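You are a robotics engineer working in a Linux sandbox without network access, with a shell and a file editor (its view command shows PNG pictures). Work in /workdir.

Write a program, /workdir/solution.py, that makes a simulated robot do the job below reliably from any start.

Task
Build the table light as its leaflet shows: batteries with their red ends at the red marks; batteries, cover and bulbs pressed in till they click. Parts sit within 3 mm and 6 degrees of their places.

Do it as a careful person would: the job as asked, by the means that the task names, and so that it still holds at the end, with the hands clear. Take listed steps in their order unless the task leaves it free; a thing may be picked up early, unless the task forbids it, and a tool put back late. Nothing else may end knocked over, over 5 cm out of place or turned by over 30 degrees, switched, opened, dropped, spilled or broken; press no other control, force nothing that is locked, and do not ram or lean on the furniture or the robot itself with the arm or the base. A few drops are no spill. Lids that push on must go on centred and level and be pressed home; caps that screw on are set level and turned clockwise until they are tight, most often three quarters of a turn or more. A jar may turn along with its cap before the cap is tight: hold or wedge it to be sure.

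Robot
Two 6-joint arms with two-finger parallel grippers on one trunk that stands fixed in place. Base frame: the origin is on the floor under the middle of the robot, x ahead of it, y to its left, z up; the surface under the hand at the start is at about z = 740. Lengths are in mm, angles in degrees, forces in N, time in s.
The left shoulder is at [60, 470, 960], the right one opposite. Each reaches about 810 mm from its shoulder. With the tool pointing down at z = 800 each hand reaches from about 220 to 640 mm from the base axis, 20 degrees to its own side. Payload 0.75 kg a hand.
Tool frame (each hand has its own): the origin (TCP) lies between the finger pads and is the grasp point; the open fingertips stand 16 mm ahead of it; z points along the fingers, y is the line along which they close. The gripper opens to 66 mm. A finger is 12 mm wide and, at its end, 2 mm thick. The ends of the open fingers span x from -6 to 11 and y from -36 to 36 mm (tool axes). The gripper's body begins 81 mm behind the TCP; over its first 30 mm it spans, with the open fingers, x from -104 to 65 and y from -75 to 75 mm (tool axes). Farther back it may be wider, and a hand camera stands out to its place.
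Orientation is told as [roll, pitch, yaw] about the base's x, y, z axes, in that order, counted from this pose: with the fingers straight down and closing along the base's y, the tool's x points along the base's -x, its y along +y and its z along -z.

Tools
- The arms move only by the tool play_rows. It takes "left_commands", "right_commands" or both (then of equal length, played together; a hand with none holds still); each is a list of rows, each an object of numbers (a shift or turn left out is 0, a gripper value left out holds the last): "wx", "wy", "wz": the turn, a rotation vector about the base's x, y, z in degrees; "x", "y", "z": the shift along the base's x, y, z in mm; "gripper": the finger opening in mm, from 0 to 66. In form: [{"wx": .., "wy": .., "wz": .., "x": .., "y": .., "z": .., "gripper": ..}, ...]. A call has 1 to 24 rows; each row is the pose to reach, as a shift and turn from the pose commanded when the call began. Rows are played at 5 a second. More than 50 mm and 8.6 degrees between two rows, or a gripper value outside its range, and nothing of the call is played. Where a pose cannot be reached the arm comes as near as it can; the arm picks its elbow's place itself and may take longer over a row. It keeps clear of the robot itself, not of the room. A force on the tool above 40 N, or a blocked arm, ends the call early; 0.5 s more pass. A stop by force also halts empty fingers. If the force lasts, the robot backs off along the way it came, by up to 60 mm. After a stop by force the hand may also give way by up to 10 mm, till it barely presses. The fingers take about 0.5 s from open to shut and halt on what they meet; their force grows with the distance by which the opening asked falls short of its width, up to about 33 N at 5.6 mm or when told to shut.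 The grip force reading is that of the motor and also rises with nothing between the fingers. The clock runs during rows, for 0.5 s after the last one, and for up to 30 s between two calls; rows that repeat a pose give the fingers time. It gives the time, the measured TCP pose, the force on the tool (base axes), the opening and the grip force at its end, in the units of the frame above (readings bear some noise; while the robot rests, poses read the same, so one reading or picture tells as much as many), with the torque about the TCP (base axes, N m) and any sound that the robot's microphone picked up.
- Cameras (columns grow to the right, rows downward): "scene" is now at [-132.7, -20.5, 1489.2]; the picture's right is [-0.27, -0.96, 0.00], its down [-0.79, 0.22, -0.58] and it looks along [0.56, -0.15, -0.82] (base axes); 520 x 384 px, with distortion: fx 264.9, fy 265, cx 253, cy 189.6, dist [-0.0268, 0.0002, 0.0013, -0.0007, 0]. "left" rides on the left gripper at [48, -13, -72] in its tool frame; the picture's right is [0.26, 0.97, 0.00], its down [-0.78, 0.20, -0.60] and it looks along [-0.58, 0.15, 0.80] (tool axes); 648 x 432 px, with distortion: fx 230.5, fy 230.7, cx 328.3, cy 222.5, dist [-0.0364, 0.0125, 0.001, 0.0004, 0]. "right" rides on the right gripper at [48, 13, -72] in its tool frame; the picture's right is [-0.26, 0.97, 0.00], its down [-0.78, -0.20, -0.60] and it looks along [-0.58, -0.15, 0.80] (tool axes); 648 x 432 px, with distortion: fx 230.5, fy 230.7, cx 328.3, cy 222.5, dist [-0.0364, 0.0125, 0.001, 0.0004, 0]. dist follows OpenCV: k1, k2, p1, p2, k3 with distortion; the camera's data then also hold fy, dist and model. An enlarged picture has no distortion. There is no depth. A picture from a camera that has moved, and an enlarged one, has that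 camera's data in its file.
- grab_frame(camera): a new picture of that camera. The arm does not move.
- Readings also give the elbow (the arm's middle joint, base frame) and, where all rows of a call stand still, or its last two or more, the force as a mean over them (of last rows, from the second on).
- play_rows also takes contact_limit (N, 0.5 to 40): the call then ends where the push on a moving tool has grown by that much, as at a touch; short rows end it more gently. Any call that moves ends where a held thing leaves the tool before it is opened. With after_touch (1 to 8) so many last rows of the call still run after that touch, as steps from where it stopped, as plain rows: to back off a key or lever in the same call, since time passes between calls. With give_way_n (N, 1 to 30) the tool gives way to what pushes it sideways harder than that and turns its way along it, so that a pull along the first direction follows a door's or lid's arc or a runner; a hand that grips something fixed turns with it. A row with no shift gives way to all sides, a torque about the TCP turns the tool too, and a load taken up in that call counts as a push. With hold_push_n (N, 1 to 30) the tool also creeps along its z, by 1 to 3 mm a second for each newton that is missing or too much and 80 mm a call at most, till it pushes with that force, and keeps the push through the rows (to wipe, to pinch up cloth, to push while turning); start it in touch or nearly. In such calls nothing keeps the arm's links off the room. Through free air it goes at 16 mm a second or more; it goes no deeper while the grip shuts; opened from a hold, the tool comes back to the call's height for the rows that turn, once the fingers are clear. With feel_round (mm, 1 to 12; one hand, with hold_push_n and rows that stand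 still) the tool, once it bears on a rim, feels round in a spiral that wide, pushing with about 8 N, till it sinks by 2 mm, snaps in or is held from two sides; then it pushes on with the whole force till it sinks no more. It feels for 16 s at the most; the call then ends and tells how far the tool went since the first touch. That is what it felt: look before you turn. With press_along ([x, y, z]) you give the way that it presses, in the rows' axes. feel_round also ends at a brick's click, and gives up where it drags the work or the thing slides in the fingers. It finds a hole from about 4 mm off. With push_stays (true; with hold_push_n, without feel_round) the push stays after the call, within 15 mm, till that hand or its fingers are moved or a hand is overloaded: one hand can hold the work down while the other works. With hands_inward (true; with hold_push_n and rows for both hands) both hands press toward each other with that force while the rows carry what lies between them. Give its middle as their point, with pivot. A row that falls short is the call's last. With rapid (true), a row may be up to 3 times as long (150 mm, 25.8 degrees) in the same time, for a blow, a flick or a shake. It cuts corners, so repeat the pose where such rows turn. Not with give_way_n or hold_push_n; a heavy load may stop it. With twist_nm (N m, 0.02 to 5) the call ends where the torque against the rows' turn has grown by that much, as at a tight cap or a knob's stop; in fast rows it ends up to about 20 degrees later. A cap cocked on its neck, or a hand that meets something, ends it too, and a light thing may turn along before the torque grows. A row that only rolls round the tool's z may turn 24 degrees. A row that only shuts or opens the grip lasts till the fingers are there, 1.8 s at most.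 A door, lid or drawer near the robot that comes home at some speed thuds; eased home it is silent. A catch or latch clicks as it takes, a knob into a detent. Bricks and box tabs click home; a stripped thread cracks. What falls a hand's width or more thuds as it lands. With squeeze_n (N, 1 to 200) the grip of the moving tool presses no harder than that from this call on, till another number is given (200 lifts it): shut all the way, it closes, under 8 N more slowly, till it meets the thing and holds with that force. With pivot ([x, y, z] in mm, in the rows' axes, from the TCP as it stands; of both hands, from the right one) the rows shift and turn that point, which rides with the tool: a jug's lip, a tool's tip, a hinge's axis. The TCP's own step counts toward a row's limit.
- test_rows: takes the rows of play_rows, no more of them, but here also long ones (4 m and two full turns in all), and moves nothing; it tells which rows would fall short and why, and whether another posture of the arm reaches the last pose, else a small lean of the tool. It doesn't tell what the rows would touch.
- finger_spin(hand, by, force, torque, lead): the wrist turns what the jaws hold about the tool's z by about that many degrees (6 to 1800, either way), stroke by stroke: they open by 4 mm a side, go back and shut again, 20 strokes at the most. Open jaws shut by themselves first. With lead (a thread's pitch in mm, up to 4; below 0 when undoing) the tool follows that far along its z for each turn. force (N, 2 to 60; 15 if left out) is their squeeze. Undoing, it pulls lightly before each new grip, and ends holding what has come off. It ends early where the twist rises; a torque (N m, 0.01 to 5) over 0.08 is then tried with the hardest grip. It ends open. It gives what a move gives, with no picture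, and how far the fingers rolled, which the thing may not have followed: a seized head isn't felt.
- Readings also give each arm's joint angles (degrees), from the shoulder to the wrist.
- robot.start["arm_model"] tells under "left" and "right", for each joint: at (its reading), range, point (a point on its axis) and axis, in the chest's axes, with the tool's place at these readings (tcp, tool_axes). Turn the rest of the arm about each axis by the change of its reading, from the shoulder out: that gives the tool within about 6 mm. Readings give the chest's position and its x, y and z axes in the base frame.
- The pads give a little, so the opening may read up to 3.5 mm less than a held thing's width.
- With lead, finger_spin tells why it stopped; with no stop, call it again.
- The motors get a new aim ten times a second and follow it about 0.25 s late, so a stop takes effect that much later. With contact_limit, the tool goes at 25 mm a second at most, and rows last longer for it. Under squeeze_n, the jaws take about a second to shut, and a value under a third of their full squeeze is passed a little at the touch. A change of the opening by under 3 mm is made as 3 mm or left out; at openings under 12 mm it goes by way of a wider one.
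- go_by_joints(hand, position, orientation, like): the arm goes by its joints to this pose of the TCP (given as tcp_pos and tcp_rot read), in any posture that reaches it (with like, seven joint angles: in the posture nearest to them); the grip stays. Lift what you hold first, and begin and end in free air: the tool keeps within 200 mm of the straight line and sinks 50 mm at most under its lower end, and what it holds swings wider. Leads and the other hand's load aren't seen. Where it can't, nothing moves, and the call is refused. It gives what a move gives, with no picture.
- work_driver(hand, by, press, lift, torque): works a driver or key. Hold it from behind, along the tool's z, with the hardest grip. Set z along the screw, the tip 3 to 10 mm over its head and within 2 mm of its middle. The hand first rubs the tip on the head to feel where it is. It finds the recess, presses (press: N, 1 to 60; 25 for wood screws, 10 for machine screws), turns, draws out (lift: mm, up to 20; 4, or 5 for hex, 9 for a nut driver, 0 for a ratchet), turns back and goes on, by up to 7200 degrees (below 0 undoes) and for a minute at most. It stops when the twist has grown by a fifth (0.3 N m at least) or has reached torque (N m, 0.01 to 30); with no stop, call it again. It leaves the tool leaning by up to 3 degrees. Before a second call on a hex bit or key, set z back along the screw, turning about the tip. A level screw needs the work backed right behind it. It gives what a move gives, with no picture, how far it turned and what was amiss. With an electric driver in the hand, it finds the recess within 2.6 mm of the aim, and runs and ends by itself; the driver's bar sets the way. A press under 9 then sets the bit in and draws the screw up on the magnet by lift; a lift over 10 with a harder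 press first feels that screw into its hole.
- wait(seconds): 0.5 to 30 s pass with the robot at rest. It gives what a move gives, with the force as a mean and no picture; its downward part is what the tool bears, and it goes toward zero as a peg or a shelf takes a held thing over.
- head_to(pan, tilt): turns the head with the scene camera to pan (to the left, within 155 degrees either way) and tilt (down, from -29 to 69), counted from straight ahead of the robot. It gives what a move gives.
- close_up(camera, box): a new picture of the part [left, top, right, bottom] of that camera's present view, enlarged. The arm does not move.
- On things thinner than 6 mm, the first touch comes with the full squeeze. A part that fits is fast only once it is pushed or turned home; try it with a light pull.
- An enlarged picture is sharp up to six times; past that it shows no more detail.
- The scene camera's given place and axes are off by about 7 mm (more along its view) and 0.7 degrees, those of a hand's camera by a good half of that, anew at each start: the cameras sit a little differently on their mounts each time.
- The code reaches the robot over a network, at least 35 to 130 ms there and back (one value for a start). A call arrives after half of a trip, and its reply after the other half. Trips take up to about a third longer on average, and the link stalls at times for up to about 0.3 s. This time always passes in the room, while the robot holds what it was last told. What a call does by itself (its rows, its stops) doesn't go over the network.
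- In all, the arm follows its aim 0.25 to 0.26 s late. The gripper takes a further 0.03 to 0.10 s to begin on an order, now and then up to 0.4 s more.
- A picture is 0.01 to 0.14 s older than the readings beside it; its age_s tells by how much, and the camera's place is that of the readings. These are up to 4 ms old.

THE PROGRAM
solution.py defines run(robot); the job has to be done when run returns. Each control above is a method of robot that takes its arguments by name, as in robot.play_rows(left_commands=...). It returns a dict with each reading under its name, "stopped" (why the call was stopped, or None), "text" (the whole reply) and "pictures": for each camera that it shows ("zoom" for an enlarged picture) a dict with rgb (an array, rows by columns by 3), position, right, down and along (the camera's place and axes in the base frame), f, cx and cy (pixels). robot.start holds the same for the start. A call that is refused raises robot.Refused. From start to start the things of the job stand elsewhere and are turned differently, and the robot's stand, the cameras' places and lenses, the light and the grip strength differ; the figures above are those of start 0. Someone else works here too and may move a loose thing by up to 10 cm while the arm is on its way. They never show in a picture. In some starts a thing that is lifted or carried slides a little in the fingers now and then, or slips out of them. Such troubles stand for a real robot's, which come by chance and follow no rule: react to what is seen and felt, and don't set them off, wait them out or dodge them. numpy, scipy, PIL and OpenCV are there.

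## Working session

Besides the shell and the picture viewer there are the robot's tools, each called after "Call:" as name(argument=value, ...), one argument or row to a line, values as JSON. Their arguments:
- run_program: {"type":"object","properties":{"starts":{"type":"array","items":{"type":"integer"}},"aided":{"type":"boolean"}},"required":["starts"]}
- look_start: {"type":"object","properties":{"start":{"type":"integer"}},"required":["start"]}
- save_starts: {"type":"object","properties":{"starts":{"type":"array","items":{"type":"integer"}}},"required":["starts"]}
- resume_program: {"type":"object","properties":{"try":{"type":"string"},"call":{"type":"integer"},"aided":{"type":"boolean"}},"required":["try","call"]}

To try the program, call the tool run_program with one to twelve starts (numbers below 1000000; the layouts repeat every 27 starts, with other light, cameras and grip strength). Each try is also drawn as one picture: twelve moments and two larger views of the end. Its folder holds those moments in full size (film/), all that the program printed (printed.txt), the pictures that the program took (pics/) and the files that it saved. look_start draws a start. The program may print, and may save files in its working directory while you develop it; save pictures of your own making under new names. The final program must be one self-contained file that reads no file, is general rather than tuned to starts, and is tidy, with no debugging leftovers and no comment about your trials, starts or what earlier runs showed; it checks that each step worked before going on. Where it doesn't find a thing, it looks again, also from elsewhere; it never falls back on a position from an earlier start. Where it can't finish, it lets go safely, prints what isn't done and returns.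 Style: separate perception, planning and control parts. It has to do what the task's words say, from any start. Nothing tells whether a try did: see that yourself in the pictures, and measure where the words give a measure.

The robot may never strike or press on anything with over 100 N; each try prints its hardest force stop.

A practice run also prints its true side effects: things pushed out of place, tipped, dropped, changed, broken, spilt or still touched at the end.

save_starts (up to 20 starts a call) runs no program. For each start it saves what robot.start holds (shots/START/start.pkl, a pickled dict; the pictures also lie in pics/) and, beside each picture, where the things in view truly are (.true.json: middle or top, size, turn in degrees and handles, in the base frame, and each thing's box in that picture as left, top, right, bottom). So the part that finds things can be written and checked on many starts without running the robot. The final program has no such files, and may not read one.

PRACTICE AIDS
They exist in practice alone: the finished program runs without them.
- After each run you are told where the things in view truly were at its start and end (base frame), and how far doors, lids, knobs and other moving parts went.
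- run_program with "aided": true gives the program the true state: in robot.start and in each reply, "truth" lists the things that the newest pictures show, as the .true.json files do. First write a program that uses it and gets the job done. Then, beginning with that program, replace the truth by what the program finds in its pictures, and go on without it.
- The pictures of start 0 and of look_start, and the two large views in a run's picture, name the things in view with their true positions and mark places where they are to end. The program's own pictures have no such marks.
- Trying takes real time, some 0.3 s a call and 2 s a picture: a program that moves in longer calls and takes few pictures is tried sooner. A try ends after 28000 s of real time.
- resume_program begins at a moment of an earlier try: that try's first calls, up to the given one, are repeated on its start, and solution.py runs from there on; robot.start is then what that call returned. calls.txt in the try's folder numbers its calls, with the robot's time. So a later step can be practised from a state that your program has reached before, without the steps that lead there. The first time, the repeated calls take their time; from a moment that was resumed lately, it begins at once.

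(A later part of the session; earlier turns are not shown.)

```bash
cd /workdir; wc -l src/*.py exp/*.py tools/*; cat tools/build.sh
```

```text
    67 src/a_geom.py
   207 src/b_shapes.py
    83 src/c_things.py
   139 src/d_arm.py
   226 src/e_track.py
   125 src/f_calib.py
    98 src/g_eyes.py
   141 src/h_paint.py
   296 src/i_find.py
    62 src/i_gauge.py
    97 src/i_world.py
   138 src/j_room.py
   362 src/k_plan.py
   148 src/m_control.py
   242 src/n_scout.py
   271 src/o_build.py
    37 exp/cal.py
    47 exp/creep.py
    58 exp/dog.py
    29 exp/kin0.py
    34 exp/mv0.py
    17 exp/noise.py
    33 exp/peg.py
    16 exp/push.py
    24 exp/stiff.py
    51 exp/surv.py
    18 exp/survey.py
    11 exp/tiny.py
    16 exp/tiny2.py
    48 exp/tour.py
     3 tools/build.sh
     6 tools/data.py
    28 tools/det.py
    20 tools/dev.py
    86 tools/finesim.py
    38 tools/geofit.py
     8 tools/k.py
    26 tools/lib.py
    45 tools/mock0.py
    11 tools/mock1.py
    10 tools/mont.py
    14 tools/mos.py
    44 tools/plansim.py
     3 tools/ps.sh
    20 tools/shapefit.py
    20 tools/show.py
     6 tools/sub.py
    15 tools/tr.py
  3544 total
#!/bin/sh
# build.sh [LIMIT seconds] [state file to resume from] [extra file]: sources + practice harness -> solution.py
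cd /workdir; (cat src/*.py; echo "LIMIT=${1:-2400}; RESUME='$2'"; cat exp/dog.py $3) > solution.py; python3 -m py_compile solution.py
```

```bash
cd /workdir; cat src/m_control.py src/o_build.py
```

```text
# ======================================================================================
# Control, part 1: moving a soft arm
# ======================================================================================

# A joint rests short of its aim, by LAG_UP after it went up and by LAG_DOWN after it went down.
LAG_UP = np.array([0.25, -0.35, -0.05, 0.25, 0.2, 0.4])
LAG_DOWN = np.array([-0.3, -1.6, -1.2, -0.2, -0.2, -0.35])
STIFFNESS = np.array([3.5, 3.8, 4.5, 1.0, 2.2, 0.5])  # N m for a degree
PLAY = LAG_UP - LAG_DOWN
STEP_NOISE = np.array([0.06, 0.13, 0.13, 0.12, 0.12, 0.12])
JOINT_SETS = (np.arange(1, 64)[:, None] >> np.arange(6)) & 1


class Trouble(Exception):
    """A step did not go as planned."""


class Arm:
    """One arm: what it reads, what it is told, and where that truly puts the tool."""

    def __init__(self, robot, hand, calibration):
        self.robot, self.hand, self.calibration = robot, hand, calibration
        self.take(robot.start)
        self.lens = robot.start["pictures"][hand]
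        self.said_mount = inv(forward(hand, self.q)) @ said_pose(self.lens)
        self.aim, self.slack, self.opening = self.q.copy(), np.zeros(6), FULL_OPENING
        self.clicks, self.load = 0, None

    def take(self, reply):
        self.reply, self.q = reply, read_posture(reply, self.hand)
        self.width = reply[self.hand + "_width"]
        self.force = np.array(reply[self.hand + "_ft_force"], float)

    @property
    def offsets(self):
        return self.calibration.offsets(self.hand)

    @property
    def mount(self):
        return self.said_mount @ self.calibration.mount_error(self.hand)

    @property
    def tool(self):
        return self.tool_at(self.q)

    def tool_at(self, q):
        return forward(self.hand, q + self.offsets)

    def posture_for(self, T):
        return inverse(self.hand, T) - self.offsets

    def view_from(self, T):
        """A stand-in for the view that the open hand's camera would have with the tool at T."""
        return View(self.lens["rgb"], 1.1 * self.lens["f"], (self.lens["cx"], self.lens["cy"]), T @ self.mount,
                    finger_blinds(self.mount, FULL_OPENING))

    def reset_to(self, q):
        """Goes to a posture by the robot's own way, which leaves no doubt about the aim."""
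        T = forward(self.hand, q)
        turn = Rotation.from_matrix(T[:3, :3] @ TOOL_DOWN).as_euler("xyz", degrees=True)
        before = self.q
        self.take(self.robot.go_by_joints(hand=self.hand, position=T[:3, 3].tolist(), orientation=turn.tolist(),
                                          like=np.insert(q, 2, 0.0).tolist()))
        self.aim, self.slack = np.array(q, float), np.clip(self.q - before, -1, 1)

    def play(self, aims, opening=None, **options):
        """Plays one row for each aim. Raises Trouble if the arm is stopped or falls short."""
        self.opening = self.opening if opening is None else float(np.clip(opening, 0, FULL_OPENING))
        for first in range(0, len(aims), 24):
            part, origin = aims[first:first + 24], forward(self.hand, self.aim)
            rows = [dict(zip(("x", "y", "z", "wx", "wy", "wz"), twist_between(origin, T).tolist()))
                    for T in forward(self.hand, np.array(part))]
            if opening is not None:
                rows = [dict(row, gripper=self.opening) for row in rows]
            self.take(self.robot.play_rows(**{self.hand + "_commands": rows}, **options))
            self.clicks += any(sound in str(self.reply.get("heard")) for sound in ("snap", "click"))
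            note('heard', what=self.reply['heard']) if 'heard' in self.reply else None  #D
            short = [key for key in self.reply if "out of reach" in key]
            if self.reply["stopped"] or short:
                self.aim, self.slack = self.q.copy(), np.zeros(6)
                raise Trouble(self.reply["stopped"] or short[0])
            for aim in part:
                self.slack = np.clip(self.slack + 2 * (aim - self.aim) / PLAY, -1, 1)
                self.aim = np.array(aim)

    def follow(self, postures, opening=None, speed=44.0, rest=0):
        """Moves through the postures at up to speed mm a row, aiming ahead by the joints' lag."""
        slack, aims, at = self.slack, [], self.q
        for goal in postures:
            for q in in_steps(self.hand, [at, goal], speed, 7.0 * speed / 44)[1:]:
                slack = np.clip(slack + 3 * (q - at) / PLAY, -1, 1)
                aims.append(q + LAG_DOWN + (slack + 1) / 2 * PLAY)
                at = q
            aims.append(aims[-1])
        aims = in_steps(self.hand, [self.aim, *aims[:-1]], *((140, 24) if speed > 50 else (49, 8.4)))[1:]
        self.play([*aims, *[aims[-1]] * rest], opening, **({"rapid": True} if speed > 50 else {}))

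    @property
    def sag(self):
        """How far the aim is off the joints in free air, apart from their play."""
        return self.aim - self.q - self.slack * PLAY / 2

    def glide(self, T, step=10.0, sag=None, **options):
        """Moves the tool straight to T, at step mm a row, aiming as far off as the joints now sag."""
        twist, sag = twist_between(self.tool, T), self.sag if sag is None else sag
        count = int(max(np.linalg.norm(twist[:3]) / step, np.linalg.norm(twist[3:]) / 5)) + 1
        slack, at, aims = self.slack, self.q, []
        for k in range(1, count + 1):
            q = self.posture_for(twist_pose(twist * k / count, self.tool[:3, 3]) @ self.tool)
            slack = np.clip(slack + (q - at) / 0.08, -1, 1)
            aims.append(q + sag + slack * PLAY / 2)
            at = q
        self.play(in_steps(self.hand, [self.aim, *aims], 49, 8.4)[1:], **options)

    def nudge(self, T, point, weights, tries=6):
        """Brings the tool to T in small steps, each by the joints that can make it most surely,
        until the twist left at a point of the tool, times the weights, is under 1."""
        for _ in range(tries):
            centre = apply(self.tool, point)
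            miss = weights * twist_between(self.tool, T, centre)
            if np.linalg.norm(miss) < 1:
                break
            J = weights[:, None] * jacobian(self.hand, self.q + self.offsets, centre)
            used = J * JOINT_SETS[:, None]
            across = np.swapaxes(used, 1, 2)
            steps = np.linalg.solve(across @ used + 0.1 * np.eye(6), (across @ miss)[..., None])[..., 0]
            noise = STEP_NOISE * JOINT_SETS * (1 + np.abs(np.sign(steps) - self.slack) / 2)
            step = steps[(((miss - steps @ J.T) ** 2).sum(axis=1) + noise ** 2 @ (J ** 2).sum(axis=0) / 3).argmin()]
            q0, a0, s0 = self.q, self.aim, self.slack  #D
            self.play([self.aim + step + (step != 0) * (np.sign(step) - self.slack) * PLAY / 2] * 2)
            note('~nudge', hand=self.hand, q=q0, step=step, slack=s0, daim=self.aim - a0, dq=self.q - q0, lag=self.aim - self.q, miss=miss / weights)  #D
        return np.linalg.norm(weights * twist_between(self.tool, T, apply(self.tool, point)))

    def press(self, aim, point, newtons):
        """Presses straight down at a point of the tool, from the aim at which it just touches."""
        J = jacobian(self.hand, self.q + self.offsets, apply(self.tool, point))
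        lean = -newtons * np.degrees(J[2]) / 1000 / STIFFNESS
        self.play(np.linspace(self.aim, aim + lean, 4)[[1, 2, 3, 3]])

    def relax(self, sag):
        """Takes the load off the tool and leaves it where it is."""
        self.play(np.linspace(self.aim, self.q + sag, 4)[1:])
        self.slack = np.zeros(6)

    def set_opening(self, opening, **options):
        self.play([self.aim] * 3, opening, **options)


# ======================================================================================
# Control, part 3: picking parts up and putting them in place
# ======================================================================================

PADS = np.array([PAD_X, 0.0, 10.0])
PICK_WEIGHTS = np.array([1.1, 1.1, 1.1, 0.4, 0.4, 0.4])
SEATING_PUSHES = (3.0, 9.0)
CLICK_PUSHES = (8.0, 15.0, 22.0, 29.0, 35.0)
# Where a part is aimed in each attempt, in mm along the camera's sight and across it.
AIMS = [(0, 0), (0, 0), (1.3, 0), (-1.3, 0), (0, 1.3), (0, -1.3)]


class Lost(Trouble):
    """A thing is not where it should be."""

    def __init__(self, thing, why):
        super().__init__(f"{thing.name}: {why}")
        self.thing = thing


def centred(hold, planned):
    """A part's pose in the tool frame once the pads have drawn it to their middle and squared it."""
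    error = twist_between(planned, hold, PADS)
    return twist_pose(error * [1, 0, 1, 0.3, 1, 0.3], PADS) @ planned


class Carry:
    """One part in one hand, from its pick to its release."""

    def __init__(self, crew, planner, move):
        self.crew, self.planner, self.bench, self.move = crew, planner, planner.bench, move
        self.part, self.arm, self.hold = move.part, move.arm, None

    def inspect(self):
        """Measures the part from close by and suits the move to that; gives by how much higher than
        on the map the hand sees it."""
        for _ in range(3):
            move, part = self.move, self.part
            self.arm = arm = move.arm
            self.crew.travel(arm, self.planner.look_posture(move), self.bench.obstacles(), FULL_OPENING)
            view = self.crew.eyes.from_hand(arm, part.centre + (part.reach + 14) * directions(30))
            T0 = part.T  #D
            if not gauge_loose(part, view, self.bench):
                raise Lost(part, "not found where it was")
            over = self.bench.settle(part, view.eye)
            self.move = self.planner.revised(move) or move
            note('inspect', d=twist_between(T0, part.T, part.centre), over=over, grip=(rotvec(TOOL_DOWN @ self.move.grip.T[:3, :3]).round(), self.move.grip.width, self.move.opening, round(self.move.cost, 1)))  #D
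            if self.move is move:
                raise Trouble(f"{part.name}: out of reach where it is")
            if self.move.arm is arm and np.linalg.norm(twist_between(move.tool, self.move.tool)[3:]) < 28:
                break
        self.arm = self.move.arm
        return over

    def pick(self):
        over = self.inspect()
        arm, part, grip = self.arm, self.part, self.move.grip
        tool, up = shifted(self.move.tool, over * UP), way_in(self.move.tool)
        self.crew.travel(arm, arm.posture_for(shifted(tool, HOVER * up)), self.bench.obstacles(), self.move.opening)
        for height, step in ((18, 14), (0, 6)):
            arm.glide(shifted(tool, height * up), step)
            left = arm.nudge(shifted(tool, height * up), PADS, PICK_WEIGHTS, tries=4)
        sag, miss = arm.sag, twist_between(tool, arm.tool)
        self.hold = centred(inv(arm.tool) @ shifted(part.T, over * UP), inv(grip.T))
        arm.set_opening(0, squeeze_n=grip.squeeze)
        note('grip', left=left, miss=miss, width=arm.width, f=arm.force, ff=arm.reply[arm.hand + '_finger_force'])  #D
        if grip.width - 5 < arm.width < grip.width + 3:
            arm.load = apply(self.hold, part.corners)
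        else:
            arm.set_opening(self.move.opening)
        arm.glide(shifted(arm.tool, HOVER * up), 9, sag)
        if arm.load is None:
            raise Trouble(f"{part.name}: the grip missed")
        self.look()

    def look(self, spot=None):
        """Measures how the part sits in the hand; with a spot, gives its pose as its guide shows it."""
        arm, part, bench = self.arm, self.part, self.bench
        part.T = arm.tool @ self.hold
        if arm.width < self.move.grip.width - 6:
            raise Lost(part, "it slipped out of the fingers")
        points, guide = part.centre + (part.reach + 6) * directions(30), spot and spot.guide
        if guide:
            points = np.vstack([points, spot.T[:3, 3] + 32 * directions(20)])
        view = self.crew.eyes.from_hand(arm, points, 0.55 if guide in (bench.base, bench.tray) else 0.3)
        fit = gauge_held(part, view, arm.tool, bench.sight_blockers(but=part))
        note('held', view, [Thing(part.name, part.shape, fit.T)], share=fit.share, n=fit.count, d=twist_between(self.hold, inv(arm.tool) @ fit.T, PADS), w=arm.width)  #D
        if fit.share > 0.45:
            self.hold = inv(arm.tool) @ fit.T
        part.T, arm.load = arm.tool @ self.hold, apply(self.hold, part.corners)
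        if guide:
            seen = gauge_guide(guide, view, bench.sight_blockers(but=guide))
            note('guide', view, [Thing(guide.name, guide.shape, seen.T), part], bench.sight_blockers(but=guide), share=seen.share, n=seen.count, d=twist_between(guide.T, seen.T, spot.T[:3, 3]))  #D
            if seen.share < 0.45 or seen.count < 20:
                raise Lost(guide, "not found where it was")
            return like(part.shape, seen.T @ spot.local, part.T)

    def put(self, spot):
        arm, part, grip = self.arm, self.part, self.move.grip
        held = [Grip(inv(self.hold), grip.width, grip.squeeze, 0.0)]
        reach = next((reach for reach in (self.planner.puts(arm, part, spot, held, leeway) for leeway in (0, 2, 4))
                      if np.isfinite(reach.costs[0])), None)
        if reach is None:
            raise Trouble(f"{part.name}: it sits so in the fingers that it cannot be put in place")
        things = self.bench.obstacles(but=part)
        self.crew.travel(arm, arm.posture_for(shifted(reach.tools[0], spot.hover * UP)), things)
        if spot.guide:
            self.insert(spot)
        else:
            self.lay_down(spot)

    def line_up(self, target, height, tries=6):
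        """Brings the part to so many mm over the target."""
        arm, part = self.arm, self.part
        tool = shifted(target, height * UP) @ inv(self.hold)
        upright = abs(target[2, 2]) > 0.9 and isinstance(part.shape, Turned)
        lead = apply(self.hold, np.zeros(3) if upright else part.middle)
        turn = 0.7 if upright else max(0.8, part.reach / 35)
        if np.linalg.norm(apply(tool, lead) - apply(arm.tool, lead)) > 6:
            arm.glide(tool)
        return arm.nudge(tool, lead, np.array([2.2, 2.2, 0.7, turn, turn, 0.1 if upright else turn]), tries)

    def height_over(self, target):
        return apply(self.arm.tool @ self.hold, self.part.middle)[2] - apply(target, self.part.middle)[2]

    def insert(self, spot):
        arm, part = self.arm, self.part
        target = self.look(spot)
        for along, across in AIMS:
            self.line_up(target, spot.clear + 3.5, tries=3)
            target = self.look(spot)
            sight = unit((target[:3, 3] - apply(arm.tool, arm.mount[:3, 3])) * [1, 1, 0])
            target = shifted(target, along * sight + across * np.cross(UP, sight))
            left = self.line_up(target, spot.clear + 3.5)
            if spot.clear > spot.entry + 8:
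                left = self.line_up(target, spot.entry + 3)
            sag = arm.sag
            note('lined', left=left, miss=twist_between(target, arm.tool @ self.hold), f=arm.force, lag=arm.aim - arm.q)  #D
            clicked = self.press_in(spot, target)
            arm.relax(sag)
            target = self.look(spot)
            high = self.height_over(target)
            note('seated', off=twist_between(target, part.T), high=high, f=arm.force, clicked=clicked)  #D
            if clicked or high < 2:
                break
            arm.glide(shifted(arm.tool, (spot.clear + 3.5 - high) * UP), 6, sag)
        else:
            raise Trouble(f"{part.name}: it does not go in")
        self.let_go(sag, spot.hover)
        part.T = like(part.shape, spot.T, part.T)
        if spot.seat:
            self.bench.seat(part, spot.seat)

    def press_in(self, spot, target):
        """Lowers the part into its guide and, if it enters, presses it home. Tells whether it clicked."""
        arm, heard = self.arm, self.arm.clicks
        clicks, lead = spot.seat is not None and spot.seat.clicks, apply(self.hold, self.part.middle)
        for height in (max(spot.entry - 6, 0), 0):
            arm.glide(shifted(arm.tool, (height - self.height_over(target)) * UP), 3)
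            note('down', to=height, miss=twist_between(target, arm.tool @ self.hold), f=arm.force, click=arm.clicks - heard)  #D
            if self.height_over(target) > spot.entry - 2:
                return False
        touch = arm.aim
        for newtons in CLICK_PUSHES if clicks else SEATING_PUSHES:
            if arm.clicks > heard:
                break
            arm.press(touch, lead, newtons)
            note('press', N=newtons, miss=twist_between(target, arm.tool @ self.hold), f=arm.force, click=arm.clicks - heard, w=arm.width)  #D
            if not clicks and self.height_over(target) < 0.5:
                break
        return arm.clicks > heard

    def lay_down(self, spot):
        arm, part = self.arm, self.part
        self.look()
        target = like(part.shape, spot.T, part.T)
        self.line_up(target, 6, tries=2)
        sag = arm.sag
        arm.glide(shifted(target, -1.5 * UP) @ inv(self.hold), 3)
        arm.relax(sag)
        part.T = arm.tool @ self.hold
        self.bench.settle(part)
        self.let_go(sag, spot.hover)

    def let_go(self, sag, height):
        arm = self.arm
        arm.set_opening(self.move.grip.width + 2 * RELEASE_GAP, squeeze_n=FULL_SQUEEZE)
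        arm.load = None
        arm.glide(shifted(arm.tool, height * way_in(arm.tool)), 8, sag)
        note('released', self.crew.eyes.from_hand(arm, self.part.centre + 45 * directions(30)), [self.part])  #D


class Builder:
    """Works through the leaflet's steps."""

    def __init__(self, robot):
        self.crew = Crew(robot)
        self.scout = Scout(self.crew)
        self.steps = self.planner = None

    def prepare(self):
        self.steps = self.scout.survey()
        self.planner = Planner(self.crew.arms, self.scout.bench)

    def place_base(self):
        """Draws the base to where the arms can work on it."""
        crew, bench = self.crew, self.scout.bench
        for _ in range(3):
            plan = self.planner.best_drag(least_gain=4.0)
            if plan is None:
                break
            arm, grip, path = plan
            tool, things = path[0] @ grip.T, bench.obstacles()
            crew.travel(arm, arm.posture_for(shifted(tool, HOVER * UP)), things, FULL_OPENING)
            view = crew.eyes.from_hand(arm, apply(bench.base.T, bench.base.corners), 0.55)
            seen = gauge_guide(bench.base, view, bench.parts)
            note('dragfrom', view, [Thing('base', BASE, seen.T)], share=seen.share, d=twist_between(bench.base.T, seen.T), to=flat_place(path[-1]))  #D
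            if seen.share < 0.6:
                self.scout.find_base()
                continue
            tool = seen.T @ grip.T
            arm.glide(shifted(tool, 15 * UP), opening=grip.width + 10)
            arm.nudge(shifted(tool, 15 * UP), PADS, PICK_WEIGHTS)
            arm.glide(tool, 6)
            arm.set_opening(0, squeeze_n=grip.squeeze)
            note('grip', width=arm.width)  #D
            if abs(arm.width - grip.width) < 4:
                arm.follow(list(arm.posture_for(path[1::2] @ grip.T)) + [arm.posture_for(path[-1] @ grip.T)], speed=18)
                arm.relax((LAG_UP + LAG_DOWN) / 2)
                bench.move_base(arm.tool @ inv(grip.T))
            arm.set_opening(grip.width + 10)
            arm.glide(shifted(arm.tool, HOVER * UP))
            self.scout.find_base()

    def build(self):
        for step in self.steps:
            for _ in range(4 * len(step) + 4):
                seats = [seat for seat in step if seat.part is None]
                if not seats:
                    break
                checkpoint(self)  #D
                try:
                    self.work_on(seats)
                except Lost as lost:
                    print(lost)
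                    if any(arm.load is not None for arm in self.crew.arms): raise  #D
                    self.scout.seek(lost.thing)

    def work_on(self, seats):
        planner = self.planner
        move = planner.next_move(seats) or planner.next_move(seats, leeway=2.5)
        if move is None:
            parts = [part for part in planner.bench.loose if any(part.shape is seat.shape for seat in seats)]
            move = next(filter(None, map(planner.clearing_move, planner.in_the_way(parts))), None)
        if move is None:
            raise Trouble("no way is found to go on")
        note('MOVE', part=move.part.name, at=move.part.centre.round(), arm=move.arm.hand, cost=move.cost, to=move.spot.T[:3, 3].round(), seat=bool(move.spot.seat))  #D
        carry = Carry(self.crew, planner, move)
        carry.pick()
        carry.put(move.spot)


def run(robot):
    builder = Builder(robot)
    builder.prepare()
    checkpoint(builder)  #D
    builder.place_base()
    builder.build()
    builder.crew.park(builder.scout.bench.obstacles())
```

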